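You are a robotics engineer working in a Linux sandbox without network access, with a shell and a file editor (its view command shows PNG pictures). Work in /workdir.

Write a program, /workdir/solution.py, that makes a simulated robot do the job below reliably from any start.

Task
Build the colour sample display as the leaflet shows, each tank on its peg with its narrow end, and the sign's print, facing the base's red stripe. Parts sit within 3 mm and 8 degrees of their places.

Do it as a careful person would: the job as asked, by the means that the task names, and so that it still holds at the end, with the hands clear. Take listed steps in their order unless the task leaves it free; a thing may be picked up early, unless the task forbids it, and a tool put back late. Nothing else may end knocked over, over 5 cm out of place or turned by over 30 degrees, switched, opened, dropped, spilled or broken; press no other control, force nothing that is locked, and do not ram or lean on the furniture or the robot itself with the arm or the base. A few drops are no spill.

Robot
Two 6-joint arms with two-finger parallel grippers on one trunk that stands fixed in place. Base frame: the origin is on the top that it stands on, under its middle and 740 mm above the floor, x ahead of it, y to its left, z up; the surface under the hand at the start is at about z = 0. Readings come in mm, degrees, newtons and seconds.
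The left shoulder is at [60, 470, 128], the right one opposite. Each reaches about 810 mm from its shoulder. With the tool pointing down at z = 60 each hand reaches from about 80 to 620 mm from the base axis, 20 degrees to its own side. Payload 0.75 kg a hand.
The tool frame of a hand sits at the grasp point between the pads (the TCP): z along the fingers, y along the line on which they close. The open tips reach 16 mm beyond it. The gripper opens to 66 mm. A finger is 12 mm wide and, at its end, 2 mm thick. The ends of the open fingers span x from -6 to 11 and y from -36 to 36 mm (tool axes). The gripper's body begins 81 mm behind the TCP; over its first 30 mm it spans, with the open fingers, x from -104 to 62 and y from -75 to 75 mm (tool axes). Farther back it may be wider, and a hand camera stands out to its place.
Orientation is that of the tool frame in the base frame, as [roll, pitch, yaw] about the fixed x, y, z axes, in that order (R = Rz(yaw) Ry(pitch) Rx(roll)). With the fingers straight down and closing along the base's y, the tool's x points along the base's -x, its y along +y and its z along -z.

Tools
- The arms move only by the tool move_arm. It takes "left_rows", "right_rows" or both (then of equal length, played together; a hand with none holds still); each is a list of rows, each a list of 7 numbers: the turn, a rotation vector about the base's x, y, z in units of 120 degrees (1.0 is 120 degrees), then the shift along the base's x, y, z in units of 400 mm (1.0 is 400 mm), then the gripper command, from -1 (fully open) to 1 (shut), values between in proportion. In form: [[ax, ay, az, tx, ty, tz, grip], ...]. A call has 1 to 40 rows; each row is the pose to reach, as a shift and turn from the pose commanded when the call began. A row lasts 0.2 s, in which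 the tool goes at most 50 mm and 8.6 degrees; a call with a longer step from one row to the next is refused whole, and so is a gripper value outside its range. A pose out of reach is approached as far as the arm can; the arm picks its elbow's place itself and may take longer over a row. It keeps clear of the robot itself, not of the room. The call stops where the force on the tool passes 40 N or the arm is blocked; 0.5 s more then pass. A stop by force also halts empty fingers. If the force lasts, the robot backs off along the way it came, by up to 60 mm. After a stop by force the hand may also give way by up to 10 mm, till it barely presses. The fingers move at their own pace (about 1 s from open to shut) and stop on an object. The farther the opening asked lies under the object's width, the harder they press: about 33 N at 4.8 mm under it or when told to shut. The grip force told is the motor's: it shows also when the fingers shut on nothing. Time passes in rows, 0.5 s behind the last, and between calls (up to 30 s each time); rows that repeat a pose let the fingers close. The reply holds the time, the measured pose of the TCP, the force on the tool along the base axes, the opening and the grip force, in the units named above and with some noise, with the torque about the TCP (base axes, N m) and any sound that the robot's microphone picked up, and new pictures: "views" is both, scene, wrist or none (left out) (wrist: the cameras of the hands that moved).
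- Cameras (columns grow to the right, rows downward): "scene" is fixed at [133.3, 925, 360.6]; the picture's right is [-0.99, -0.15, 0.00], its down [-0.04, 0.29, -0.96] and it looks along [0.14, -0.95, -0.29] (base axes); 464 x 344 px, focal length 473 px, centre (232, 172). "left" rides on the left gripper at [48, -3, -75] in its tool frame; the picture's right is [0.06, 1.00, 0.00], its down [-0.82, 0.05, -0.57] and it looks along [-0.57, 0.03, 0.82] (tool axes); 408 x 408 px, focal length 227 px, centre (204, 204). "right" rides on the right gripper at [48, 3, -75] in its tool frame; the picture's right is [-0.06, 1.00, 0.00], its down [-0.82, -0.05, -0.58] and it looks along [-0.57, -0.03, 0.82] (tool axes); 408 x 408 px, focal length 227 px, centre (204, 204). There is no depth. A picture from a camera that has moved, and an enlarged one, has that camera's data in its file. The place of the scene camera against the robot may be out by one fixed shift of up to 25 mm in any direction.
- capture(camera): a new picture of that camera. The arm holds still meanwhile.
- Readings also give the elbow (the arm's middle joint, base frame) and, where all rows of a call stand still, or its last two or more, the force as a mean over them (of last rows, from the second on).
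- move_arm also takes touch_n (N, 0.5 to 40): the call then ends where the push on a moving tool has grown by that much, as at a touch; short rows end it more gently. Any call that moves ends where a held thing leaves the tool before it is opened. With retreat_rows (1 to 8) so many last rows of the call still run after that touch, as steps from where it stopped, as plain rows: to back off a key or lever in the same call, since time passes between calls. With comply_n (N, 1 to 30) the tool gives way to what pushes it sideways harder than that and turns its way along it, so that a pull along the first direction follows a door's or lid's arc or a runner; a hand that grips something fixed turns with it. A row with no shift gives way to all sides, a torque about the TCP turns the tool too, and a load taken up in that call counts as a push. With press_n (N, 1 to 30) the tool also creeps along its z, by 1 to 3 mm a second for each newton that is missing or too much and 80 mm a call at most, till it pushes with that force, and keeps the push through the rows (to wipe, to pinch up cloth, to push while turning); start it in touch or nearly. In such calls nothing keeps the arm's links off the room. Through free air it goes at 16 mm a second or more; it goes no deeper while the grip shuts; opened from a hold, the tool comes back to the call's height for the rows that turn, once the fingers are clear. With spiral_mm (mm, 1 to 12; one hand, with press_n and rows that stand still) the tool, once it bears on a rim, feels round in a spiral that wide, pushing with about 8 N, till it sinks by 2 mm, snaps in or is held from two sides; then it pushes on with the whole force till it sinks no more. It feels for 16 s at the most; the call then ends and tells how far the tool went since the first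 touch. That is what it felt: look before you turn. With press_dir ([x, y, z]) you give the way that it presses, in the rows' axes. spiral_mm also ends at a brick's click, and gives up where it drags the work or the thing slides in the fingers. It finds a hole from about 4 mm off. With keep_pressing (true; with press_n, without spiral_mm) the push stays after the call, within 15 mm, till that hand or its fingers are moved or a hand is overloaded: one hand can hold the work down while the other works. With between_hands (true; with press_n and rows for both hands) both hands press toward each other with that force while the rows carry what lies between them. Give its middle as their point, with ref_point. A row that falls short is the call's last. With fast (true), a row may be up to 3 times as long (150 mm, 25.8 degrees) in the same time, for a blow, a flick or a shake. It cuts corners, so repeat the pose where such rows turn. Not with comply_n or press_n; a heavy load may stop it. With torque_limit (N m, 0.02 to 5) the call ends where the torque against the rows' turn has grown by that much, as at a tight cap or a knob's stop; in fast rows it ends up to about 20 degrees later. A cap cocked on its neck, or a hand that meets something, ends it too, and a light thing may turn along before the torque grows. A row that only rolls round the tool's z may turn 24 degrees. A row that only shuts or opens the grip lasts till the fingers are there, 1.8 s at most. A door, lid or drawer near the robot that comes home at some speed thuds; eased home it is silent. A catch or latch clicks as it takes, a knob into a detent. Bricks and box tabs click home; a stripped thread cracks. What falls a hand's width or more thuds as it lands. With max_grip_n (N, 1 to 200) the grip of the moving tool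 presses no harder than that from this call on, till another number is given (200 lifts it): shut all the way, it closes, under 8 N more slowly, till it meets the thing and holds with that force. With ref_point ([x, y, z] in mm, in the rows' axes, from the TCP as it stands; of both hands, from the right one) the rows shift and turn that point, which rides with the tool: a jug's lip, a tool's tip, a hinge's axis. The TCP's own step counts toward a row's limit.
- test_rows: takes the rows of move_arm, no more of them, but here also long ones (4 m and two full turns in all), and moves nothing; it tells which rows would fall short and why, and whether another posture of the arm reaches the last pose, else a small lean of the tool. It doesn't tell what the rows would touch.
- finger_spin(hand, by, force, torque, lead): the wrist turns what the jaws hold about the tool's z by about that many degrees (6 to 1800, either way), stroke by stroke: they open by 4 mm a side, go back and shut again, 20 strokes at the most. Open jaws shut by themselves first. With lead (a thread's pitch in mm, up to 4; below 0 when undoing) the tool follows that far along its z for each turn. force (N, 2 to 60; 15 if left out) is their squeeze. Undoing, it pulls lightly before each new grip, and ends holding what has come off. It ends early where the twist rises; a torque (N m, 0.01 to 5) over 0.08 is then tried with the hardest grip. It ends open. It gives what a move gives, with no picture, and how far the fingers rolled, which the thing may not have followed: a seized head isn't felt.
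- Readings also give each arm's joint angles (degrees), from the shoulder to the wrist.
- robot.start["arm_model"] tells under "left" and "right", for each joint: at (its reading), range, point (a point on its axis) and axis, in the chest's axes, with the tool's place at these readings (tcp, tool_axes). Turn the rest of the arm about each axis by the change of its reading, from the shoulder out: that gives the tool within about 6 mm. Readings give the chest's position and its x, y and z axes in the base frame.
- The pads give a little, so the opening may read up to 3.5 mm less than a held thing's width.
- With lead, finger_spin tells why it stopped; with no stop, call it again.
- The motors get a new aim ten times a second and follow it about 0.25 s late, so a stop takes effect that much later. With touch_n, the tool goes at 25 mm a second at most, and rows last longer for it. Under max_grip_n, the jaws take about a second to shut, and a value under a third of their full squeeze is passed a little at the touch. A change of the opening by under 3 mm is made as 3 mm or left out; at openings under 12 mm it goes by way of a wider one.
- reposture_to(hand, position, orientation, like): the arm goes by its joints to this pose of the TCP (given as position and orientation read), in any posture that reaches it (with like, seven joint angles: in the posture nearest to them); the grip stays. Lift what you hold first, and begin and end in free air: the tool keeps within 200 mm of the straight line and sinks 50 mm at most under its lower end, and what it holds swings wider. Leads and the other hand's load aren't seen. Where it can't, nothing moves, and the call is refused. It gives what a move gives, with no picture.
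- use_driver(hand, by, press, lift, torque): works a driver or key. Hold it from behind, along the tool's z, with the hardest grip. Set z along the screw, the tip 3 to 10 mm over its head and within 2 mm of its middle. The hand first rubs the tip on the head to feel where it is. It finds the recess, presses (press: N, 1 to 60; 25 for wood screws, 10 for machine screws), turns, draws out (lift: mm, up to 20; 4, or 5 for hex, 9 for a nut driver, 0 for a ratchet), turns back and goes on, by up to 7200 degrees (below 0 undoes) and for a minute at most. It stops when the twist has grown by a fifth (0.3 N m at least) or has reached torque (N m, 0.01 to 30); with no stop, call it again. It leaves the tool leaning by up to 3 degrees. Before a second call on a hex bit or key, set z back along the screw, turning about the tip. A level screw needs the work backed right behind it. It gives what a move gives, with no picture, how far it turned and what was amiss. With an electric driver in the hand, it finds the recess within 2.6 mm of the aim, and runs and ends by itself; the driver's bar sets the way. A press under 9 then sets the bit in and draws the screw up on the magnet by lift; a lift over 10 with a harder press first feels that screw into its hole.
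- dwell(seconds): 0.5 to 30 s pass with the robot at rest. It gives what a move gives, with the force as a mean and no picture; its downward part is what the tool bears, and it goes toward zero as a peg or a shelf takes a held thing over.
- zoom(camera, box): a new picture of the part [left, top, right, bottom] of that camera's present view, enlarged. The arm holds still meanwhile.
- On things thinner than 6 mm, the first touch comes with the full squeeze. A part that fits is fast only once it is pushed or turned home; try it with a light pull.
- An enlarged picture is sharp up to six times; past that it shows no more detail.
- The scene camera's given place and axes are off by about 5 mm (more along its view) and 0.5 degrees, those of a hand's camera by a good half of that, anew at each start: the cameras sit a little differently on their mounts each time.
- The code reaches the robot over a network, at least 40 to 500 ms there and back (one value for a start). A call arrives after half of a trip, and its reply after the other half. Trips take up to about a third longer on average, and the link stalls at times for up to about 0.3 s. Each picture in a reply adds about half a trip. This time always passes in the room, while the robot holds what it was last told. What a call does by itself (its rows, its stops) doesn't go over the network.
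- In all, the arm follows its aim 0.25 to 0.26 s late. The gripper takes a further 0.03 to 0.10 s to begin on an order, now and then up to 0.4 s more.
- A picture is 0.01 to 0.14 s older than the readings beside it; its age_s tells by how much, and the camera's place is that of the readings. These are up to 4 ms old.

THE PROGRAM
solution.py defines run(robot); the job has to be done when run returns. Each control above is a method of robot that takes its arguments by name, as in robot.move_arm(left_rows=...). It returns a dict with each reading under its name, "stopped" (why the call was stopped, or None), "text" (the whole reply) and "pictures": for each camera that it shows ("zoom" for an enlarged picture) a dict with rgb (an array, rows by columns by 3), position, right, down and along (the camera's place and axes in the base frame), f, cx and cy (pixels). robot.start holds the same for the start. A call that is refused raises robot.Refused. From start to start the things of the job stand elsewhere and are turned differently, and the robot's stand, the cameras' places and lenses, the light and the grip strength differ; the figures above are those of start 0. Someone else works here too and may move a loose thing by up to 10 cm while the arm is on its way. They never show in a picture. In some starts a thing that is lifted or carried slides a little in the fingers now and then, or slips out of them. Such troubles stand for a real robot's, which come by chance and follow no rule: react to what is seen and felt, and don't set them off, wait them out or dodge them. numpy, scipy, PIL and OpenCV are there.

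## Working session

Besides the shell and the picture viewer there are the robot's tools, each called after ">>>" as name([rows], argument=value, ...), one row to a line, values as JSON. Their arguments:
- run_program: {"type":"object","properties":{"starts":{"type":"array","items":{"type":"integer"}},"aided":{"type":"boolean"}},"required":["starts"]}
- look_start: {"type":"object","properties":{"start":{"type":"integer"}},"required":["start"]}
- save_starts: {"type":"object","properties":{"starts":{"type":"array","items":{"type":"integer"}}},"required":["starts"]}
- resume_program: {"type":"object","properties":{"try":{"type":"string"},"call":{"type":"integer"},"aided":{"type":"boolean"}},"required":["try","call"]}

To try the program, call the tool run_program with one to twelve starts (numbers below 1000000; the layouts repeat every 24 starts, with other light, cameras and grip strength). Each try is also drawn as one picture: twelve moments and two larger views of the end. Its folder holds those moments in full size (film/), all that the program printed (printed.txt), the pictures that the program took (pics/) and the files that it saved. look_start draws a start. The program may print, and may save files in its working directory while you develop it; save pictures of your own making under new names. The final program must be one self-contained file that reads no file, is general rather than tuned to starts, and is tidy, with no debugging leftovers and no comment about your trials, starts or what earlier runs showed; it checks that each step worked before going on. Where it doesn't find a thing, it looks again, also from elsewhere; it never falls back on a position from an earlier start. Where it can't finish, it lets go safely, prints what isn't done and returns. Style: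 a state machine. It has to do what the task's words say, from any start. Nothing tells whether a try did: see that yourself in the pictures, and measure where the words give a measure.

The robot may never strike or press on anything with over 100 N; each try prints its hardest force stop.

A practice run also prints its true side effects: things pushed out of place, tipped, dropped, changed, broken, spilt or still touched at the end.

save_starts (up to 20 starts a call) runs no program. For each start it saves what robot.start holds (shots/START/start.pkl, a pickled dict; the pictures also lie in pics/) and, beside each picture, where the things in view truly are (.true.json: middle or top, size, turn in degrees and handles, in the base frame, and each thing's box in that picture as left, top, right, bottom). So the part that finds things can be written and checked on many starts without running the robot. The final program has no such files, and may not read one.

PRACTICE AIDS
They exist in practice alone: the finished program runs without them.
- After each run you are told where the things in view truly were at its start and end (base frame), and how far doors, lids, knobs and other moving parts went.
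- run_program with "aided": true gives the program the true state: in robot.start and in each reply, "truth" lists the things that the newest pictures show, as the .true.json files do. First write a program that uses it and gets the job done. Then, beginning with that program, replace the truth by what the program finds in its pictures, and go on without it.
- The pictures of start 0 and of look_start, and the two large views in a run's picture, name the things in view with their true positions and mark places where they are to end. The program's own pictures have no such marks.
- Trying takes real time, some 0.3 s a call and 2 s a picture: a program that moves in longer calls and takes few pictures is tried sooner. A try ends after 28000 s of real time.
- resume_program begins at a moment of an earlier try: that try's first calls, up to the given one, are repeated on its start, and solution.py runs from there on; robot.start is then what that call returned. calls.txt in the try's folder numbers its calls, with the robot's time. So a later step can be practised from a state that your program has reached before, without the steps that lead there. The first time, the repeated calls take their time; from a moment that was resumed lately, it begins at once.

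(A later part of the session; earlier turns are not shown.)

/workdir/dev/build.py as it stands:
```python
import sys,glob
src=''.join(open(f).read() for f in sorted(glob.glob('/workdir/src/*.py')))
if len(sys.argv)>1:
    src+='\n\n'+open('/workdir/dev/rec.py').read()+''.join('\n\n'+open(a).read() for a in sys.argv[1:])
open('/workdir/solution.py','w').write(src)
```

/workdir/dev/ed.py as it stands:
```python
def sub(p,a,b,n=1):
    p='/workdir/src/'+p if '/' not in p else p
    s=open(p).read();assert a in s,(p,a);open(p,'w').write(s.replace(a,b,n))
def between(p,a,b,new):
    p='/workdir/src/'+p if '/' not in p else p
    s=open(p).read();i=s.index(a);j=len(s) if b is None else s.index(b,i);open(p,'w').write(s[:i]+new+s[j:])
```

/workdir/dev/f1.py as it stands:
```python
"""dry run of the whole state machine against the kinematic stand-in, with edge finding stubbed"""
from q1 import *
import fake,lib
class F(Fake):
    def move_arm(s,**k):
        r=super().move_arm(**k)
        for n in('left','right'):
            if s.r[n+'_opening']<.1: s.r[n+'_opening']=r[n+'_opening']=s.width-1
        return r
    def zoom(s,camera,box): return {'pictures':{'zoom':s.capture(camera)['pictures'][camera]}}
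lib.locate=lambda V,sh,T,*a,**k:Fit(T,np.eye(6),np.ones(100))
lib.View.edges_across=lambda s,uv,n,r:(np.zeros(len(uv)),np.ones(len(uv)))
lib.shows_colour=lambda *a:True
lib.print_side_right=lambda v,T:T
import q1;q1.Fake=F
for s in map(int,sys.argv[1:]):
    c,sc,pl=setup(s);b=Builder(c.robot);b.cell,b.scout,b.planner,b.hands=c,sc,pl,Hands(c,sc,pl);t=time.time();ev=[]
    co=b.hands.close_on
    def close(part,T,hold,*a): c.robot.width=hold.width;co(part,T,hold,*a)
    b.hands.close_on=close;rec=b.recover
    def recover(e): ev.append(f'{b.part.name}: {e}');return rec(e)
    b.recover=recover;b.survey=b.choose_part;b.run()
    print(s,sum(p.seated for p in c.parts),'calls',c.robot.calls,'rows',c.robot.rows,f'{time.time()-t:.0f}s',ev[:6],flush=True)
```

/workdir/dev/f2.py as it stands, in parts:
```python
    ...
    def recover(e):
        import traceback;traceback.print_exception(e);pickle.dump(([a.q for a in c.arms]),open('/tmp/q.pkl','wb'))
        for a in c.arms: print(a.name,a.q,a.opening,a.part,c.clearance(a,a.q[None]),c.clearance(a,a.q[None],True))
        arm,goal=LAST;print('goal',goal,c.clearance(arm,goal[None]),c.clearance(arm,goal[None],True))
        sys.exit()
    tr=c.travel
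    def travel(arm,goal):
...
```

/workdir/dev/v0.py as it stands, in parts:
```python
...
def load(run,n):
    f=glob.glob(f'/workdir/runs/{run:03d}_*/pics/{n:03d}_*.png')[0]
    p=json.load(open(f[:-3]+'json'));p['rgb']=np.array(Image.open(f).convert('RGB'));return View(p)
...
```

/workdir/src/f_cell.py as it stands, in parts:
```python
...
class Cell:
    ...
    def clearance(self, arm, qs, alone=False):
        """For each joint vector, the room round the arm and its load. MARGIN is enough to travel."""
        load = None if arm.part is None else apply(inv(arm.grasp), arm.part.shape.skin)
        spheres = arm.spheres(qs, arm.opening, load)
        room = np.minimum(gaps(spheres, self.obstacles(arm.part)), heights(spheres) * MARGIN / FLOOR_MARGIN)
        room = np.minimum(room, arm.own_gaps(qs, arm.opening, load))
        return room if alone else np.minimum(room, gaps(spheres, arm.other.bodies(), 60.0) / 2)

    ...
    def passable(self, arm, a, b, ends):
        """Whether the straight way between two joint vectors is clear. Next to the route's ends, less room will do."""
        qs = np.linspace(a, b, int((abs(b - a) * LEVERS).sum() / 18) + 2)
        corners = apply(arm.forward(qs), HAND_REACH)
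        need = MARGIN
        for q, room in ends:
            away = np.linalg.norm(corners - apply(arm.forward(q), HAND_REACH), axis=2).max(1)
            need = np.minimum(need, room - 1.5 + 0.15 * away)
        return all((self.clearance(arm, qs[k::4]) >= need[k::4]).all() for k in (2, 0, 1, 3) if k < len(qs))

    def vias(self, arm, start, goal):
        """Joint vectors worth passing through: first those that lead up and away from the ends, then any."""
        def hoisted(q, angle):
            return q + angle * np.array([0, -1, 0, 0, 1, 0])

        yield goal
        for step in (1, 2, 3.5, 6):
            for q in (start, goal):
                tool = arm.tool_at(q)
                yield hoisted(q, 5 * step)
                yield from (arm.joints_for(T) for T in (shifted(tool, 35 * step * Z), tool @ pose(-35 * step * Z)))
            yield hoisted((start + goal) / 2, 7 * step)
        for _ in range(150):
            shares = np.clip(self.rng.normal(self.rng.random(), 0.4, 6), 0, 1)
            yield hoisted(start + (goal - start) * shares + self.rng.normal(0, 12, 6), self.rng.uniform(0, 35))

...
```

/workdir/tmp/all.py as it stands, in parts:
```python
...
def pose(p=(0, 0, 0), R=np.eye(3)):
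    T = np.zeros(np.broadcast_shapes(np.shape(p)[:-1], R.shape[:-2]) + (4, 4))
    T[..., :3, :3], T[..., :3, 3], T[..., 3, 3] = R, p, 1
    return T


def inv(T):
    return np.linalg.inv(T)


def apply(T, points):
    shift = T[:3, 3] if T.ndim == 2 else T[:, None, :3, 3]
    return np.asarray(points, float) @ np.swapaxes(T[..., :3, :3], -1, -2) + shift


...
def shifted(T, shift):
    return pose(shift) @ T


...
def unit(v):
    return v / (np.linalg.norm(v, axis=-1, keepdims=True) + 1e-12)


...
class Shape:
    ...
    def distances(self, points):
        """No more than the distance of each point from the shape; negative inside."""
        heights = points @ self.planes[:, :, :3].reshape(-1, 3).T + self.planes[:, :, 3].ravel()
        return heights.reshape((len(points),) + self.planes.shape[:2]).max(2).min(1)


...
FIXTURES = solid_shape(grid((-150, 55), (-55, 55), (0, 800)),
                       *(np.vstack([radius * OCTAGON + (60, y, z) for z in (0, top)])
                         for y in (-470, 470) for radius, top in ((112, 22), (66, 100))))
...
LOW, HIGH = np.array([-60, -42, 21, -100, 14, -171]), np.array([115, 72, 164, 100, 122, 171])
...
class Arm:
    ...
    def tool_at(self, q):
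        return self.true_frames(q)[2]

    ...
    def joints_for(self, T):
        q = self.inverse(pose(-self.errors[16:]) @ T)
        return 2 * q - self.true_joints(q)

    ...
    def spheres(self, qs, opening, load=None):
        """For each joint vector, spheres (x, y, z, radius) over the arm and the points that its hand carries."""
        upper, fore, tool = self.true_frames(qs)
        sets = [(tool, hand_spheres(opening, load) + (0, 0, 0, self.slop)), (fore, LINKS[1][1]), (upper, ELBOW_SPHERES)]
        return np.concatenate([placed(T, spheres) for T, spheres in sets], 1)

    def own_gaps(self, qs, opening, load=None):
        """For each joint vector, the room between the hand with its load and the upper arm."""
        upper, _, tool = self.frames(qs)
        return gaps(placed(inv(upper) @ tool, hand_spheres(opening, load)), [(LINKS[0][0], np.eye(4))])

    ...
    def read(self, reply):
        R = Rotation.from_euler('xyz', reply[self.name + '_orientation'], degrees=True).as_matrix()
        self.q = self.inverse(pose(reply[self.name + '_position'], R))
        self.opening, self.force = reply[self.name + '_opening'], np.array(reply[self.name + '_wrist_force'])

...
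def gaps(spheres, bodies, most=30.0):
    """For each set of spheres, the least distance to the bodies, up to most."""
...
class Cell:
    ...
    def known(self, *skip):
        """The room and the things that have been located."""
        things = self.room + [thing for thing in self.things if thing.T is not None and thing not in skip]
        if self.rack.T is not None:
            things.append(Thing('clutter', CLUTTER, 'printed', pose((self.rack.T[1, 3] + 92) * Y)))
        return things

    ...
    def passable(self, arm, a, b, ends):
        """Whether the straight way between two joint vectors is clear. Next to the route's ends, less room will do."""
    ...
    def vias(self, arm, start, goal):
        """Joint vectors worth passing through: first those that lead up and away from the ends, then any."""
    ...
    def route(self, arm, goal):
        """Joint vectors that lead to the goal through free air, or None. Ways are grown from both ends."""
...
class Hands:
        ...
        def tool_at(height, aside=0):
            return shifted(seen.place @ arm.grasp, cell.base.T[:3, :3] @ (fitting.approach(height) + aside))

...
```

```bash
cd /workdir/dev && python3 - <<'EOF'
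s=open('/workdir/dev/f2.py').read()
s=s.replace("        sys.exit()\n","""        load=apply(inv(arm.grasp),arm.part.shape.skin);sp=arm.spheres(goal[None],arm.opening,load)
        for t in c.known(arm.part): print(t.name,gaps(sp,[t.body]),t.T[:3,3])
        print('own',arm.own_gaps(goal[None],5,load))
        print(arm.tool_at(goal),c.route(arm,goal))
        sys.exit()
""")
open('/workdir/dev/f2.py','w').write(s)
EOF
timeout 300 python3 f2.py 0 2>&1 | tail -32; ls /workdir/tmp/true_room.pkl; python3 -c "
import pickle;d=pickle.load(open('/workdir/tmp/true_room.pkl','rb'));print({k:(v[0][:2,3].round(),v[1][:2,3]) for k,v in d.items()})"
```

```text
  File "/workdir/tmp/all.py", line 2073, in seat
    self.reach(arm, shifted(place @ arm.grasp, cell.base.T[:3, :3] @ fitting.approach(HOVER)))
    ~~~~~~~~~~^^^^^^^^^^^^^^^^^^^^^^^^^^^^^^^^^^^^^^^^^^^^^^^^^^^^^^^^^^^^^^^^^^^^^^^^^^^^^^^^
  File "/workdir/tmp/all.py", line 1966, in reach
    raise Setback('no free way')
lib.Setback: no free way
left [  4.74  -1.97 104.28   3.12  77.71  -1.58] 5 <lib.Thing object at 0x7fddada6c4d0> [28.53] [28.53]
right [ 14.26 -22.12  99.89  -0.13 102.03  -0.51] 66.0 None [28.53] [28.53]
goal [ 81.72  45.65  30.55   3.08 104.32   2.13] [5.3] [5.3]
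fixtures [5.3] [0. 0. 0.]
walls [30.] [ 735. -580.    0.]
base [30.] [228.18  14.24  20.  ]
rack [30.] [325.23 398.62  18.  ]
leaflet [30.] [507.24  54.21   2.23]
side panel [30.] [342.12  23.92  20.  ]
shelf [30.] [261.4  237.53  18.8 ]
shelf [30.] [ 281.7  -162.03   21.8 ]
blue tank [30.] [ 121.19 -280.01    0.  ]
purple tank [30.] [ 282.07 -337.41    0.  ]
black tank [30.] [ 419.04 -429.78    0.  ]
white tank [30.] [ 456.35 -352.75    0.  ]
red tank [30.] [426.26 -38.51   0.  ]
orange tank [30.] [ 366.38 -288.02    0.  ]
yellow tank [30.] [ 567.69 -221.92    0.  ]
green tank [30.] [ 209.51 -266.93    0.  ]
sign [30.] [319.27 354.02   4.  ]
clutter [30.] [  0.   490.62   0.  ]
own [30.]
[[ -0.16   0.99   0.   127.5 ]
 [  0.99   0.16  -0.01 -76.13]
 [ -0.01  -0.    -1.   167.06]
 [  0.     0.     0.     1.  ]] None
/workdir/tmp/true_room.pkl
{0: (array([507.,  54.]), array([ 735., -580.])), 1: (array([557., -44.]), array([ 785., -590.])), 2: (array([561., -39.]), array([ 785., -680.])), 3: (array([575.,  -6.]), array([ 795., -630.])), 4: (array([573., -10.]), array([ 795., -630.])), 5: (array([566.,  21.]), array([ 795., -630.])), 6: (array([525.,  37.]), array([ 735., -590.])), 7: (array([500.,  80.]), array([ 745., -580.]))}
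```

```bash
cd /workdir && cat > dev/e1.py <<'EOF'
from ed import *
sub('f_cell.py',"""                yield from (arm.joints_for(T) for T in (shifted(tool, 35 * step * Z), tool @ pose(-35 * step * Z)))
""","""                yield from (arm.joints_for(T) for T in (shifted(tool, 35 * step * Z), tool @ pose(-35 * step * Z)))
                around = arm.joints_for(shifted(tool, 25 * step * unit(self.rng.standard_normal((24, 3)))))
                yield around[self.clearance(arm, around).argmax()]
""")
EOF
python3 -c "import sys;sys.path.insert(0,'dev');exec(open('dev/e1.py').read())"; cd dev; sed -i 's/c,sc,pl=setup(s);b=Builder/lib.Gauging.home=lambda s,a=0:True;c,sc,pl=setup(s);b=Builder/' f1.py; (timeout 570 python3 f1.py 0 1 2 & timeout 570 python3 f1.py 8 16 7; wait)
```

```text
8 13 calls 630 rows 2842 195s ['black tank: the fingers did not get round the part', 'red tank: there is no way to take it to its place', 'orange tank: the fingers did not get round the part', 'yellow tank: the fingers did not get round the part', 'yellow tank: the fingers did not get round the part', 'yellow tank: the fingers did not get round the part']
16 13 calls 513 rows 2145 83s ['blue tank: the fingers did not get round the part', 'sign: the fingers did not get round the part']
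0 13 calls 609 rows 2661 283s ['side panel: no free way', 'side panel: no free way', 'side panel: no free way', 'side panel: no free way', 'side panel: no free way', 'side panel: no free way']
1 13 calls 457 rows 2058 82s []
7 13 calls 554 rows 2346 112s []
2 13 calls 437 rows 1819 55s ['shelf: the fingers did not get round the part']
```

```bash
cd /workdir/dev && python3 - <<'EOF'
s=open('/workdir/dev/f2.py').read()
s=s.replace("        sys.exit()\n","""        d=FIXTURES.distances(sp[0,:,:3])-sp[0,:,3];k=d.argmin();print(k,len(d),sp[0,k],apply(inv(arm.tool_at(goal)),sp[0,k,:3]))
        ends=list(zip((arm.q,goal),c.clearance(arm,np.array([arm.q,goal]))))
        for i,q in zip(range(32),c.vias(arm,arm.q,goal)):
            q=np.clip(q,LOW+2,HIGH-2);print(i,arm.tool_at(q)[:3,3],c.clearance(arm,q[None]),c.passable(arm,goal,q,ends),c.passable(arm,arm.q,q,ends))
        sys.exit()
""")
open('/workdir/dev/f2.py','w').write(s)
EOF
timeout 300 python3 f2.py 0 2>&1 | tail -34
```

```text
 [  0.     0.     0.     1.  ]] [array([43.25, 14.85, 67.39,  3.09, 98.04,  0.27]), array([ 80.26,  52.74,  23.  ,   3.11, 107.79,   0.66]), array([ 81.72,  45.67,  30.5 ,   3.09, 104.37,   2.13])]
8 546 [ 62.64 -79.48 258.08  19.2 ] [  6.56 -64.56 -91.  ]
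0 [127.5  -76.07 167.11] [5.28] True False
1 [382.42 435.86 193.38] [30.] False True
2 [404.06 433.59 199.4 ] [30.] False True
3 [403.77 433.62 199.4 ] [30.] False True
4 [386.05 417.28 170.28] [30.] False True
5 [124.65 -53.48 213.57] [-14.39] False False
6 [124.4  -51.8  146.89] [-0.9] False False
7 [124.39 -51.76 146.99] [-0.94] False False
8 [132.39 -63.12 111.25] [10.41] False False
9 [370.31 164.67 242.17] [30.] False True
10 [358.37 438.32 220.31] [30.] False True
11 [404.07 433.59 234.4 ] [30.] False True
12 [403.49 433.66 234.39] [30.] False True
13 [386.83 388.07 175.85] [30.] False True
14 [121.31 -27.01 257.83] [-17.72] False False
15 [122.98 -40.52 174.72] [-12.19] False False
16 [122.97 -40.43 174.93] [-12.28] False False
17 [175.41 -64.75 158.59] [26.47] False False
18 [340.87 193.43 292.15] [30.] False True
19 [318.21 442.45 256.56] [30.] False True
20 [404.08 433.59 286.89] [30.] False True
21 [403.06 433.71 286.89] [30.] False True
22 [331.54 390.45 187.55] [30.] False True
23 [116.27  13.02 319.59] [-23.12] False False
24 [122.35 -35.5  210.61] [-15.16] False False
25 [122.34 -35.45 210.97] [-15.19] False False
26 [209.58 -51.31 184.33] [30.] False True
27 [289.25 243.88 356.91] [30.] False True
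28 [242.05 450.28 304.49] [5.91] False False
29 [407.1  433.29 374.45] [30.] False True
30 [404.86 433.54 374.43] [30.] False True
31 [331.03 433.27 295.4 ] [30.] False True
```

```bash
cd /workdir && cat > dev/e1.py <<'EOF'
from ed import *
sub('f_cell.py',"room - 1.5 + 0.15 * away)","room - 1.5 + 0.15 * np.maximum(away - 30, 0))")
EOF
python3 -c "import sys;sys.path.insert(0,'dev');exec(open('dev/e1.py').read())"; cd dev; timeout 570 python3 f1.py 0 & (cd /workdir; python3 dev/build.py dev/x6.py; python3 -m pyflakes solution.py 2>/dev/null | head; cat dev/rec.py); wait
```

```text
class Recorder:
    """development only: logs every call"""
    def __init__(s, robot):
        s._r = robot; s.start = robot.start; s.Refused = robot.Refused
        s._f = open('log.pkl', 'wb'); s._put('start', {}, robot.start)
    def _put(s, name, kw, r):
        import pickle, zlib
        d = dict(r)
        d['pictures'] = {c: {**{k: v for k, v in p.items() if k != 'rgb'}, 'crc': zlib.crc32(p['rgb'][::7, ::7].tobytes())} for c, p in r.get('pictures', {}).items()}
        pickle.dump((name, kw, d), s._f); s._f.flush()
    def note(s, *a):
        import pickle
        pickle.dump(('note', a, {}), s._f); s._f.flush()
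    def __getattr__(s, name):
        def call(**kw):
            r = getattr(s._r, name)(**kw); s._put(name, kw, r); return r
        return call
0 13 calls 474 rows 1952 56s []
```

>>> run_program(starts=[8,9,10,11,12,13,14,15,16,17,18,19], aided=true)

```text
start 8: the program ran to its end; ended at 1198 s after 736 calls; force stops 0; side effects: none; picture: runs/016_start8/film.png
truly, at the start (base frame, mm): black display base middle [256.0, 36.0, 10.0], turned -149.0 degrees; stepped side panel middle [357.0, 396.0, 64.0], turned -83.0 degrees; stepped side panel middle [351.0, 441.0, 64.0], turned -83.0 degrees; pegged shelf middle [310.0, 213.0, 16.0], turned 178.0 degrees; pegged shelf middle [407.0, -174.0, 23.0], turned 2.0 degrees; red sample tank middle [191.0, -364.0, 13.0], turned 151.0 degrees; orange sample tank middle [626.0, -257.0, 13.0], turned -17.0 degrees; yellow sample tank middle [490.0, -27.0, 13.0], turned -32.0 degrees; green sample tank middle [324.0, -277.0, 13.0], turned 138.0 degrees; blue sample tank middle [113.0, -247.0, 13.0], turned 167.0 degrees; purple sample tank middle [400.0, -341.0, 13.0], turned -117.0 degrees; black sample tank middle [196.0, -450.0, 13.0], turned 162.0 degrees; white sample tank middle [448.0, -434.0, 13.0], turned -75.0 degrees; teal header sign middle [353.0, 350.0, 40.0], turned 7.0 degrees; shelf rest middle [407.0, -174.0, 8.0], turned 2.0 degrees; shelf rest middle [310.0, 255.0, 8.0], turned -2.0 degrees
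truly, at the end (base frame, mm): black display base middle [256.0, 36.0, 10.0], turned -149.0 degrees; stepped side panel middle [358.0, 87.0, 66.0], turned -148.0 degrees; stepped side panel middle [164.0, -32.0, 66.0], turned -148.0 degrees; pegged shelf middle [270.0, 12.0, 95.0], turned 32.0 degrees; pegged shelf middle [237.0, 66.0, 57.0], turned 32.0 degrees; red sample tank middle [306.0, 108.0, 69.0], turned -147.0 degrees; orange sample tank middle [260.0, 79.0, 69.0], turned -148.0 degrees; yellow sample tank middle [214.0, 52.0, 69.0], turned -148.0 degrees; green sample tank middle [168.0, 23.0, 69.0], turned -149.0 degrees; blue sample tank middle [339.0, 54.0, 107.0], turned -147.0 degrees; purple sample tank middle [293.0, 26.0, 107.0], turned -148.0 degrees; black sample tank middle [247.0, -2.0, 107.0], turned -147.0 degrees; white sample tank middle [201.0, -31.0, 107.0], turned -148.0 degrees; teal header sign middle [292.0, -25.0, 132.0], turned -148.0 degrees; teal vinyl stripe middle [402.0, 536.0, 70.0], turned -180.0 degrees; slotted rack middle [347.0, 395.0, 9.0], turned -83.0 degrees

start 9: the program ran to its end; ended at 1074 s after 583 calls; force stops 0; side effects: none; picture: runs/016_start9/film.png
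truly, at the start (base frame, mm): black display base middle [273.0, 15.0, 10.0], turned 165.0 degrees; stepped side panel middle [452.0, 401.0, 64.0], turned -98.0 degrees; stepped side panel middle [458.0, 445.0, 64.0], turned -98.0 degrees; pegged shelf middle [429.0, 187.0, 23.0], turned -3.0 degrees; pegged shelf middle [262.0, -172.0, 23.0], turned 4.0 degrees; red sample tank middle [465.0, -376.0, 13.0], turned -110.0 degrees; orange sample tank middle [446.0, -311.0, 13.0], turned -126.0 degrees; yellow sample tank middle [523.0, -264.0, 13.0], turned 153.0 degrees; green sample tank middle [291.0, -423.0, 13.0], turned -10.0 degrees; blue sample tank middle [363.0, -273.0, 13.0], turned -153.0 degrees; purple sample tank middle [618.0, -260.0, 13.0], turned -128.0 degrees; black sample tank middle [96.0, -302.0, 13.0], turned -139.0 degrees; white sample tank middle [486.0, -108.0, 13.0], turned 35.0 degrees; teal header sign middle [436.0, 358.0, 40.0], turned -8.0 degrees; shelf rest middle [385.0, 201.0, 8.0], turned -11.0 degrees; shelf rest middle [352.0, -173.0, 8.0], turned 3.0 degrees
truly, at the end (base frame, mm): black display base middle [273.0, 15.0, 10.0], turned 165.0 degrees; stepped side panel middle [381.0, -23.0, 66.0], turned 165.0 degrees; stepped side panel middle [160.0, 35.0, 66.0], turned 165.0 degrees; pegged shelf middle [282.0, 49.0, 57.0], turned 165.0 degrees; pegged shelf middle [265.0, -12.0, 95.0], turned 165.0 degrees; red sample tank middle [361.0, 29.0, 69.0], turned 163.0 degrees; orange sample tank middle [308.0, 43.0, 69.0], turned 164.0 degrees; yellow sample tank middle [256.0, 56.0, 69.0], turned 165.0 degrees; green sample tank middle [204.0, 70.0, 69.0], turned 166.0 degrees; blue sample tank middle [344.0, -33.0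, 107.0], turned 166.0 degrees; purple sample tank middle [292.0, -19.0, 107.0], turned 168.0 degrees; black sample tank middle [240.0, -5.0, 107.0], turned 165.0 degrees; white sample tank middle [187.0, 9.0, 107.0], turned 167.0 degrees; teal header sign middle [254.0, -52.0, 132.0], turned 165.0 degrees; teal vinyl stripe middle [402.0, 536.0, 70.0], turned -180.0 degrees; short black film piece middle [380.0, 612.0, 70.0], turned -180.0 degrees

start 10: the program ran to its end; ended at 1115 s after 674 calls; force stops 0; side effects: none; picture: runs/016_start10/film.png
truly, at the start (base frame, mm): black display base middle [416.0, -7.0, 10.0], turned -77.0 degrees; stepped side panel middle [388.0, 354.0, 64.0], turned -76.0 degrees; stepped side panel middle [377.0, 397.0, 64.0], turned -76.0 degrees; pegged shelf middle [374.0, 206.0, 23.0], turned -4.0 degrees; pegged shelf middle [373.0, -235.0, 23.0], turned 3.0 degrees; red sample tank middle [278.0, -324.0, 13.0], turned 41.0 degrees; orange sample tank middle [466.0, -338.0, 13.0], turned 179.0 degrees; yellow sample tank middle [543.0, -486.0, 13.0], turned -143.0 degrees; green sample tank middle [190.0, -170.0, 13.0], turned -168.0 degrees; blue sample tank middle [411.0, -409.0, 13.0], turned 27.0 degrees; purple sample tank middle [569.0, -298.0, 13.0], turned 97.0 degrees; black sample tank middle [204.0, -420.0, 13.0], turned 163.0 degrees; white sample tank middle [200.0, -65.0, 13.0], turned -70.0 degrees; teal header sign middle [391.0, 308.0, 40.0], turned 14.0 degrees; shelf rest middle [373.0, -235.0, 8.0], turned 3.0 degrees; sample display leaflet middle [659.0, 9.0, 133.0], turned -93.0 degrees
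truly, at the end (base frame, mm): black display base middle [416.0, -7.0, 10.0], turned -77.0 degrees; stepped side panel middle [397.0, 106.0, 66.0], turned -77.0 degrees; stepped side panel middle [451.0, -116.0, 66.0], turned -77.0 degrees; pegged shelf middle [381.0, -16.0, 57.0], turned -77.0 degrees; pegged shelf middle [443.0, -1.0, 95.0], turned 104.0 degrees; red sample tank middle [362.0, 63.0, 69.0], turned -77.0 degrees; orange sample tank middle [375.0, 11.0, 69.0], turned -77.0 degrees; yellow sample tank middle [387.0, -42.0, 69.0], turned -76.0 degrees; green sample tank middle [400.0, -95.0, 69.0], turned -75.0 degrees; blue sample tank middle [424.0, 78.0, 107.0], turned -76.0 degrees; purple sample tank middle [436.0, 26.0, 107.0], turned -76.0 degrees; black sample tank middle [449.0, -27.0, 107.0], turned -78.0 degrees; white sample tank middle [462.0, -79.0, 107.0], turned -75.0 degrees; teal header sign middle [484.0, 10.0, 132.0], turned -76.0 degrees; teal vinyl stripe middle [402.0, 486.0, 70.0], turned -180.0 degrees; short black film piece middle [380.0, 562.0, 70.0], turned -180.0 degrees

start 11: the program ran to its end; ended at 945 s after 604 calls; force stops 0; side effects: none; picture: runs/016_start11/film.png
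truly, at the start (base frame, mm): black display base middle [216.0, -5.0, 10.0], turned 105.0 degrees; stepped side panel middle [471.0, 363.0, 64.0], turned -97.0 degrees; stepped side panel middle [476.0, 407.0, 64.0], turned -97.0 degrees; pegged shelf middle [383.0, 233.0, 23.0], turned -1.0 degrees; pegged shelf middle [430.0, -51.0, 7.0], turned -91.0 degrees; orange sample tank middle [227.0, -279.0, 13.0], turned 139.0 degrees; yellow sample tank middle [491.0, -489.0, 13.0], turned -46.0 degrees; green sample tank middle [350.0, -514.0, 13.0], turned 22.0 degrees; blue sample tank middle [547.0, -251.0, 13.0], turned 88.0 degrees; purple sample tank middle [351.0, -370.0, 13.0], turned -85.0 degrees; black sample tank middle [320.0, -297.0, 13.0], turned 108.0 degrees; white sample tank middle [597.0, -354.0, 13.0], turned -137.0 degrees; teal header sign middle [457.0, 319.0, 40.0], turned -7.0 degrees; shelf rest middle [383.0, 233.0, 8.0], turned -1.0 degrees; shelf rest middle [380.0, -220.0, 8.0], turned 0.0 degrees; sample display leaflet middle [646.0, 17.0, 133.0], turned -89.0 degrees
truly, at the end (base frame, mm): black display base middle [216.0, -5.0, 10.0], turned 105.0 degrees; stepped side panel middle [236.0, -118.0, 66.0], turned 105.0 degrees; stepped side panel middle [179.0, 103.0, 66.0], turned 105.0 degrees; pegged shelf middle [189.0, -13.0, 95.0], turned -75.0 degrees; pegged shelf middle [251.0, 4.0, 57.0], turned -75.0 degrees; red sample tank middle [271.0, -74.0, 69.0], turned 105.0 degrees; orange sample tank middle [258.0, -22.0, 69.0], turned 105.0 degrees; yellow sample tank middle [245.0, 30.0, 69.0], turned 105.0 degrees; green sample tank middle [232.0, 82.0, 69.0], turned 104.0 degrees; blue sample tank middle [209.0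, -91.0, 107.0], turned 105.0 degrees; purple sample tank middle [195.0, -39.0, 107.0], turned 107.0 degrees; black sample tank middle [182.0, 13.0, 107.0], turned 104.0 degrees; white sample tank middle [168.0, 65.0, 107.0], turned 105.0 degrees; teal header sign middle [148.0, -21.0, 132.0], turned 105.0 degrees; teal vinyl stripe middle [402.0, 486.0, 70.0], turned -180.0 degrees; short black film piece middle [380.0, 562.0, 70.0], turned -180.0 degrees

start 12: the program ran to its end; ended at 1155 s after 679 calls; force stops 0; side effects: none; picture: runs/016_start12/film.png
truly, at the start (base frame, mm): black display base middle [253.0, -3.0, 10.0], turned 94.0 degrees; stepped side panel middle [326.0, 377.0, 64.0], turned -88.0 degrees; stepped side panel middle [325.0, 422.0, 64.0], turned -88.0 degrees; pegged shelf middle [296.0, 240.0, 23.0], turned -8.0 degrees; pegged shelf middle [462.0, -237.0, 22.0], turned 120.0 degrees; red sample tank middle [390.0, -475.0, 13.0], turned -151.0 degrees; orange sample tank middle [432.0, -46.0, 13.0], turned 16.0 degrees; yellow sample tank middle [672.0, -299.0, 13.0], turned 9.0 degrees; green sample tank middle [591.0, -430.0, 13.0], turned 143.0 degrees; blue sample tank middle [321.0, -353.0, 13.0], turned -54.0 degrees; purple sample tank middle [217.0, -309.0, 13.0], turned 148.0 degrees; black sample tank middle [209.0, -386.0, 13.0], turned -93.0 degrees; white sample tank middle [94.0, -112.0, 13.0], turned -75.0 degrees; teal header sign middle [319.0, 332.0, 40.0], turned 2.0 degrees; shelf rest middle [296.0, 240.0, 8.0], turned -8.0 degrees; shelf rest middle [371.0, -223.0, 8.0], turned 3.0 degrees
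truly, at the end (base frame, mm): black display base middle [253.0, -3.0, 10.0], turned 94.0 degrees; stepped side panel middle [252.0, -117.0, 66.0], turned 94.0 degrees; stepped side panel middle [236.0, 111.0, 66.0], turned 94.0 degrees; pegged shelf middle [225.0, -5.0, 95.0], turned -86.0 degrees; pegged shelf middle [288.0, 0.0, 57.0], turned -86.0 degrees; red sample tank middle [294.0, -81.0, 69.0], turned 95.0 degrees; orange sample tank middle [290.0, -27.0, 69.0], turned 93.0 degrees; yellow sample tank middle [286.0, 27.0, 69.0], turned 93.0 degrees; green sample tank middle [282.0, 81.0, 69.0], turned 95.0 degrees; blue sample tank middle [231.0, -86.0, 107.0], turned 93.0 degrees; purple sample tank middle [227.0, -32.0, 107.0], turned 94.0 degrees; black sample tank middle [224.0, 22.0, 107.0], turned 94.0 degrees; white sample tank middle [220.0, 76.0, 107.0], turned 95.0 degrees; teal header sign middle [183.0, -7.0, 132.0], turned 94.0 degrees; teal vinyl stripe middle [402.0, 486.0, 70.0], turned -180.0 degrees; slotted rack middle [316.0, 377.0, 9.0], turned -88.0 degrees

start 13: the program ran to its end; ended at 935 s after 617 calls; force stops 0; side effects: none; picture: runs/016_start13/film.png
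truly, at the start (base frame, mm): black display base middle [279.0, 34.0, 10.0], turned -23.0 degrees; stepped side panel middle [349.0, 407.0, 64.0], turned -75.0 degrees; stepped side panel middle [338.0, 450.0, 64.0], turned -75.0 degrees; pegged shelf middle [237.0, 245.0, 23.0], turned 3.0 degrees; pegged shelf middle [334.0, -204.0, 23.0], turned 1.0 degrees; red sample tank middle [142.0, -209.0, 13.0], turned -99.0 degrees; orange sample tank middle [419.0, -272.0, 13.0], turned 76.0 degrees; yellow sample tank middle [516.0, -437.0, 13.0], turned 89.0 degrees; blue sample tank middle [388.0, -367.0, 13.0], turned -87.0 degrees; purple sample tank middle [224.0, -395.0, 13.0], turned 171.0 degrees; black sample tank middle [254.0, -305.0, 13.0], turned 124.0 degrees; white sample tank middle [527.0, -237.0, 13.0], turned -143.0 degrees; teal header sign middle [352.0, 361.0, 40.0], turned 15.0 degrees; sample display leaflet middle [591.0, 71.0, 133.0], turned -93.0 degrees; shelf rest middle [334.0, -204.0, 8.0], turned 1.0 degrees; shelf rest middle [237.0, 245.0, 8.0], turned 3.0 degrees
truly, at the end (base frame, mm): black display base middle [279.0, 34.0, 10.0], turned -23.0 degrees; stepped side panel middle [178.0, 87.0, 66.0], turned -23.0 degrees; stepped side panel middle [388.0, -2.0, 66.0], turned -23.0 degrees; pegged shelf middle [290.0, 60.0, 95.0], turned 157.0 degrees; pegged shelf middle [265.0, 1.0, 57.0], turned 157.0 degrees; orange sample tank middle [240.0, 11.0, 69.0], turned -22.0 degrees; yellow sample tank middle [289.0, -10.0, 69.0], turned -23.0 degrees; green sample tank middle [340.0, -30.0, 69.0], turned -23.0 degrees; purple sample tank middle [265.0, 71.0, 107.0], turned -24.0 degrees; black sample tank middle [315.0, 49.0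, 107.0], turned -22.0 degrees; white sample tank middle [365.0, 29.0, 107.0], turned -23.0 degrees; teal header sign middle [308.0, 98.0, 132.0], turned -23.0 degrees; teal vinyl stripe middle [352.0, 536.0, 70.0], turned -180.0 degrees; slotted rack middle [340.0, 405.0, 9.0], turned -75.0 degrees; short black film piece middle [330.0, 612.0, 70.0], turned -180.0 degrees; shelf rest middle [237.0, 245.0, 8.0], turned 3.0 degrees

start 14: the program ran to its end; ended at 1024 s after 639 calls; force stops 0; side effects: none; picture: runs/016_start14/film.png
truly, at the start (base frame, mm): black display base middle [359.0, 4.0, 10.0], turned -22.0 degrees; stepped side panel middle [485.0, 358.0, 64.0], turned -83.0 degrees; stepped side panel middle [479.0, 402.0, 64.0], turned -83.0 degrees; pegged shelf middle [288.0, 211.0, 21.0], turned -3.0 degrees; pegged shelf middle [352.0, -224.0, 23.0], turned 0.0 degrees; red sample tank middle [216.0, -505.0, 13.0], turned 29.0 degrees; orange sample tank middle [406.0, -461.0, 13.0], turned 151.0 degrees; yellow sample tank middle [594.0, -407.0, 13.0], turned 107.0 degrees; green sample tank middle [218.0, -329.0, 13.0], turned -23.0 degrees; blue sample tank middle [656.0, -288.0, 13.0], turned 167.0 degrees; purple sample tank middle [504.0, -371.0, 13.0], turned 51.0 degrees; black sample tank middle [341.0, -341.0, 13.0], turned -147.0 degrees; white sample tank middle [554.0, -297.0, 13.0], turned 128.0 degrees; teal header sign middle [481.0, 312.0, 40.0], turned 7.0 degrees; shelf rest middle [397.0, 221.0, 8.0], turned -1.0 degrees; shelf rest middle [352.0, -224.0, 8.0], turned 0.0 degrees
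truly, at the end (base frame, mm): black display base middle [359.0, 4.0, 10.0], turned -22.0 degrees; stepped side panel middle [257.0, 55.0, 66.0], turned -22.0 degrees; stepped side panel middle [469.0, -30.0, 66.0], turned -22.0 degrees; pegged shelf middle [370.0, 30.0, 95.0], turned -22.0 degrees; pegged shelf middle [346.0, -29.0, 57.0], turned 158.0 degrees; red sample tank middle [271.0, 1.0, 69.0], turned -23.0 degrees; orange sample tank middle [321.0, -18.0, 69.0], turned -22.0 degrees; yellow sample tank middle [371.0, -39.0, 69.0], turned -22.0 degrees; green sample tank middle [421.0, -59.0, 69.0], turned -23.0 degrees; blue sample tank middle [296.0, 60.0, 107.0], turned -22.0 degrees; purple sample tank middle [345.0, 41.0, 107.0], turned -23.0 degrees; black sample tank middle [395.0, 20.0, 107.0], turned -20.0 degrees; white sample tank middle [446.0, 0.0, 107.0], turned -22.0 degrees; teal header sign middle [387.0, 68.0, 132.0], turned -22.0 degrees; teal vinyl stripe middle [402.0, 486.0, 70.0], turned -180.0 degrees; short black film piece middle [380.0, 562.0, 70.0], turned -180.0 degrees

start 15: the program ran to its end; ended at 995 s after 632 calls; force stops 0; side effects: none; picture: runs/016_start15/film.png
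truly, at the start (base frame, mm): black display base middle [271.0, -20.0, 10.0], turned 63.0 degrees; stepped side panel middle [355.0, 338.0, 64.0], turned -102.0 degrees; stepped side panel middle [364.0, 382.0, 64.0], turned -102.0 degrees; pegged shelf middle [396.0, 195.0, 23.0], turned 3.0 degrees; pegged shelf middle [283.0, -234.0, 22.0], turned -1.0 degrees; red sample tank middle [374.0, -366.0, 13.0], turned -7.0 degrees; orange sample tank middle [632.0, -227.0, 13.0], turned -49.0 degrees; yellow sample tank middle [261.0, -524.0, 13.0], turned -96.0 degrees; green sample tank middle [363.0, -507.0, 13.0], turned 117.0 degrees; blue sample tank middle [230.0, -334.0, 13.0], turned 69.0 degrees; purple sample tank middle [594.0, -331.0, 13.0], turned 139.0 degrees; black sample tank middle [289.0, -400.0, 13.0], turned 113.0 degrees; white sample tank middle [470.0, -58.0, 13.0], turned -163.0 degrees; teal header sign middle [336.0, 296.0, 40.0], turned -12.0 degrees; shelf rest middle [396.0, 195.0, 8.0], turned 3.0 degrees; shelf rest middle [380.0, -220.0, 8.0], turned 0.0 degrees
truly, at the end (base frame, mm): black display base middle [271.0, -20.0, 10.0], turned 63.0 degrees; stepped side panel middle [211.0, -118.0, 66.0], turned 63.0 degrees; stepped side panel middle [315.0, 86.0, 66.0], turned 63.0 degrees; pegged shelf middle [303.0, -37.0, 57.0], turned -117.0 degrees; pegged shelf middle [246.0, -8.0, 95.0], turned 63.0 degrees; red sample tank middle [266.0, -109.0, 69.0], turned 62.0 degrees; orange sample tank middle [290.0, -61.0, 69.0], turned 63.0 degrees; yellow sample tank middle [315.0, -13.0, 69.0], turned 64.0 degrees; green sample tank middle [339.0, 36.0, 69.0], turned 64.0 degrees; blue sample tank middle [209.0, -80.0, 107.0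], turned 63.0 degrees; purple sample tank middle [234.0, -32.0, 107.0], turned 63.0 degrees; black sample tank middle [258.0, 16.0, 107.0], turned 62.0 degrees; white sample tank middle [282.0, 64.0, 107.0], turned 63.0 degrees; teal header sign middle [209.0, 12.0, 132.0], turned 63.0 degrees; slotted rack middle [346.0, 340.0, 9.0], turned -102.0 degrees; liner block middle [459.0, 570.0, 35.0], turned -90.0 degrees

start 16: the program ran to its end; ended at 450 s after 195 calls; force stops 0; side effects: none; picture: runs/016_start16/film.png
truly, at the start (base frame, mm): black display base middle [276.0, -3.0, 10.0], turned 48.0 degrees; stepped side panel middle [340.0, 365.0, 64.0], turned -81.0 degrees; stepped side panel middle [333.0, 409.0, 64.0], turned -81.0 degrees; pegged shelf middle [423.0, 234.0, 17.0], turned 1.0 degrees; pegged shelf middle [399.0, -228.0, 23.0], turned -1.0 degrees; red sample tank middle [518.0, -478.0, 13.0], turned -146.0 degrees; orange sample tank middle [251.0, -419.0, 13.0], turned 8.0 degrees; yellow sample tank middle [142.0, -239.0, 13.0], turned 90.0 degrees; green sample tank middle [293.0, -304.0, 13.0], turned 99.0 degrees; blue sample tank middle [532.0, -383.0, 13.0], turned 10.0 degrees; purple sample tank middle [696.0, -301.0, 13.0], turned 167.0 degrees; black sample tank middle [403.0, -361.0, 13.0], turned 31.0 degrees; white sample tank middle [480.0, -343.0, 13.0], turned 3.0 degrees; teal header sign middle [338.0, 319.0, 40.0], turned 9.0 degrees; short black film piece middle [380.0, 562.0, 70.0], turned -180.0 degrees; long black film piece middle [434.0, 643.0, 70.0], turned -180.0 degrees
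truly, at the end (base frame, mm): black display base middle [276.0, -3.0, 10.0], turned 48.0 degrees; stepped side panel middle [340.0, 365.0, 64.0], turned -81.0 degrees; stepped side panel middle [333.0, 409.0, 64.0], turned -81.0 degrees; pegged shelf middle [423.0, 234.0, 17.0], turned 1.0 degrees; pegged shelf middle [399.0, -228.0, 23.0], turned -1.0 degrees; red sample tank middle [518.0, -478.0, 13.0], turned -146.0 degrees; orange sample tank middle [251.0, -419.0, 13.0], turned 8.0 degrees; yellow sample tank middle [142.0, -239.0, 13.0], turned 90.0 degrees; green sample tank middle [293.0, -304.0, 13.0], turned 99.0 degrees; blue sample tank middle [532.0, -383.0, 13.0], turned 10.0 degrees; purple sample tank middle [696.0, -301.0, 13.0], turned 167.0 degrees; black sample tank middle [403.0, -361.0, 13.0], turned 31.0 degrees; white sample tank middle [480.0, -343.0, 13.0], turned 3.0 degrees; teal header sign middle [338.0, 319.0, 40.0], turned 9.0 degrees; teal vinyl stripe middle [402.0, 486.0, 70.0], turned -180.0 degrees; short black film piece middle [380.0, 562.0, 70.0], turned -180.0 degrees
solution.py:428: RuntimeWarning: overflow encountered in multiply
  self.distances[level, k] = np.minimum(distance * 4, 255)
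Not done: side panel, it was not found.
Not done: side panel, as an earlier step is not done.
Not done: shelf, as an earlier step is not done.
Not done: shelf, as an earlier step is not done.
Not done: blue tank, as an earlier step is not done.
Not done: purple tank, as an earlier step is not done.
Not done: black tank, as an earlier step is not done.
Not done: white tank, as an earlier step is not done.
Not done: red tank, as an earlier step is not done.
Not done: orange tank, as an earlier step is not done.
Not done: yellow tank, as an earlier step is not done.
Not done: green tank, as an earlier step is not done.
Not done: sign, as an earlier step is not done.

start 17: the program ran to its end; ended at 1116 s after 647 calls; force stops 0; side effects: none; picture: runs/016_start17/film.png
truly, at the start (base frame, mm): black display base middle [293.0, 31.0, 10.0], turned -80.0 degrees; stepped side panel middle [316.0, 413.0, 64.0], turned -87.0 degrees; stepped side panel middle [314.0, 458.0, 64.0], turned -87.0 degrees; pegged shelf middle [280.0, 254.0, 23.0], turned -5.0 degrees; pegged shelf middle [391.0, -185.0, 23.0], turned 3.0 degrees; red sample tank middle [639.0, -210.0, 13.0], turned 110.0 degrees; orange sample tank middle [53.0, -188.0, 13.0], turned 151.0 degrees; yellow sample tank middle [484.0, -406.0, 13.0], turned -5.0 degrees; green sample tank middle [237.0, -328.0, 13.0], turned 32.0 degrees; purple sample tank middle [464.0, -30.0, 13.0], turned 112.0 degrees; black sample tank middle [324.0, -308.0, 13.0], turned 11.0 degrees; white sample tank middle [421.0, -370.0, 13.0], turned 46.0 degrees; teal header sign middle [310.0, 368.0, 40.0], turned 3.0 degrees; shelf rest middle [352.0, 238.0, 8.0], turned -11.0 degrees; sample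 display leaflet middle [641.0, 89.0, 133.0], turned -94.0 degrees; shelf rest middle [391.0, -185.0, 8.0], turned 3.0 degrees
truly, at the end (base frame, mm): black display base middle [294.0, 31.0, 10.0], turned -80.0 degrees; stepped side panel middle [282.0, 144.0, 66.0], turned -80.0 degrees; stepped side panel middle [323.0, -80.0, 66.0], turned -80.0 degrees; pegged shelf middle [321.0, 36.0, 95.0], turned -80.0 degrees; pegged shelf middle [259.0, 24.0, 57.0], turned -80.0 degrees; red sample tank middle [244.0, 104.0, 69.0], turned -80.0 degrees; orange sample tank middle [254.0, 51.0, 69.0], turned -80.0 degrees; yellow sample tank middle [263.0, -2.0, 69.0], turned -80.0 degrees; green sample tank middle [274.0, -55.0, 69.0], turned -80.0 degrees; blue sample tank middle [308.0, 115.0, 107.0], turned -80.0 degrees; purple sample tank middle [317.0, 62.0, 107.0], turned -79.0 degrees; black sample tank middle [326.0, 9.0, 107.0], turned -80.0 degrees; white sample tank middle [336.0, -44.0, 107.0], turned -79.0 degrees; teal header sign middle [363.0, 43.0, 132.0], turned -80.0 degrees; teal vinyl stripe middle [402.0, 536.0, 70.0], turned -180.0 degrees; slotted rack middle [307.0, 413.0, 9.0], turned -87.0 degrees

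start 18: the program ran to its end; ended at 1040 s after 662 calls; force stops 0; side effects: none; picture: runs/016_start18/film.png
truly, at the start (base frame, mm): black display base middle [358.0, -23.0, 10.0], turned -85.0 degrees; stepped side panel middle [378.0, 382.0, 64.0], turned -90.0 degrees; stepped side panel middle [378.0, 427.0, 64.0], turned -90.0 degrees; pegged shelf middle [331.0, 216.0, 23.0], turned 9.0 degrees; pegged shelf middle [424.0, -221.0, 23.0], turned 0.0 degrees; red sample tank middle [352.0, -364.0, 13.0], turned 76.0 degrees; orange sample tank middle [558.0, -305.0, 13.0], turned 149.0 degrees; yellow sample tank middle [344.0, -504.0, 13.0], turned 90.0 degrees; green sample tank middle [208.0, -166.0, 13.0], turned -123.0 degrees; blue sample tank middle [473.0, -425.0, 13.0], turned 14.0 degrees; purple sample tank middle [512.0, -105.0, 13.0], turned -132.0 degrees; black sample tank middle [372.0, -303.0, 13.0], turned -104.0 degrees; white sample tank middle [104.0, -340.0, 13.0], turned 49.0 degrees; teal header sign middle [369.0, 337.0, 40.0], turned 0.0 degrees; shelf rest middle [424.0, -221.0, 8.0], turned 0.0 degrees; shelf rest middle [347.0, 233.0, 8.0], turned 15.0 degrees
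truly, at the end (base frame, mm): black display base middle [358.0, -23.0, 10.0], turned -85.0 degrees; stepped side panel middle [357.0, 91.0, 66.0], turned -85.0 degrees; stepped side panel middle [378.0, -136.0, 66.0], turned -85.0 degrees; pegged shelf middle [323.0, -27.0, 57.0], turned 95.0 degrees; pegged shelf middle [387.0, -21.0, 95.0], turned 95.0 degrees; red sample tank middle [316.0, 54.0, 69.0], turned -85.0 degrees; orange sample tank middle [619.0, -230.0, 15.0], turned -92.0 degrees; yellow sample tank middle [326.0, -53.0, 69.0], turned -86.0 degrees; green sample tank middle [330.0, -107.0, 69.0], turned -84.0 degrees; blue sample tank middle [380.0, 60.0, 107.0], turned -85.0 degrees; purple sample tank middle [384.0, 6.0, 107.0], turned -85.0 degrees; black sample tank middle [389.0, -48.0, 107.0], turned -85.0 degrees; white sample tank middle [394.0, -101.0, 107.0], turned -84.0 degrees; teal header sign middle [428.0, -15.0, 132.0], turned -85.0 degrees; teal vinyl stripe middle [402.0, 486.0, 70.0], turned -180.0 degrees; short black film piece middle [380.0, 562.0, 70.0], turned -180.0 degrees
Not done: orange tank, it was not found.

start 19: the program ran to its end; ended at 1617 s after 924 calls; force stops 0; side effects: none; picture: runs/016_start19/film.png
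truly, at the start (base frame, mm): black display base middle [213.0, -20.0, 10.0], turned -82.0 degrees; stepped side panel middle [338.0, 326.0, 64.0], turned -96.0 degrees; stepped side panel middle [342.0, 371.0, 64.0], turned -96.0 degrees; pegged shelf middle [462.0, 59.0, 7.0], turned 100.0 degrees; pegged shelf middle [303.0, -269.0, 23.0], turned 8.0 degrees; red sample tank middle [651.0, -356.0, 13.0], turned 144.0 degrees; orange sample tank middle [396.0, -159.0, 13.0], turned 90.0 degrees; yellow sample tank middle [461.0, -370.0, 13.0], turned -55.0 degrees; green sample tank middle [168.0, -360.0, 13.0], turned -36.0 degrees; blue sample tank middle [481.0, -255.0, 13.0], turned -154.0 degrees; purple sample tank middle [419.0, -453.0, 13.0], turned -39.0 degrees; black sample tank middle [264.0, -391.0, 13.0], turned -53.0 degrees; white sample tank middle [498.0, -446.0, 13.0], turned 73.0 degrees; teal header sign middle [325.0, 282.0, 40.0], turned -6.0 degrees; shelf rest middle [303.0, -269.0, 8.0], turned 8.0 degrees; shelf rest middle [352.0, 208.0, 8.0], turned -4.0 degrees
truly, at the end (base frame, mm): black display base middle [213.0, -20.0, 10.0], turned -82.0 degrees; stepped side panel middle [205.0, 94.0, 66.0], turned -82.0 degrees; stepped side panel middle [239.0, -131.0, 66.0], turned -82.0 degrees; pegged shelf middle [241.0, -16.0, 95.0], turned 99.0 degrees; pegged shelf middle [177.0, -25.0, 57.0], turned 99.0 degrees; red sample tank middle [165.0, 55.0, 69.0], turned -82.0 degrees; orange sample tank middle [174.0, 1.0, 69.0], turned -81.0 degrees; yellow sample tank middle [181.0, -52.0, 69.0], turned -80.0 degrees; green sample tank middle [189.0, -105.0, 69.0], turned -80.0 degrees; blue sample tank middle [229.0, 64.0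, 107.0], turned -82.0 degrees; purple sample tank middle [237.0, 11.0, 107.0], turned -83.0 degrees; black sample tank middle [244.0, -43.0, 107.0], turned -81.0 degrees; white sample tank middle [253.0, -95.0, 107.0], turned -82.0 degrees; teal header sign middle [282.0, -10.0, 132.0], turned -81.0 degrees; short black film piece middle [380.0, 562.0, 70.0], turned -180.0 degrees; slotted rack middle [325.0, 361.0, 9.0], turned -83.0 degrees
```

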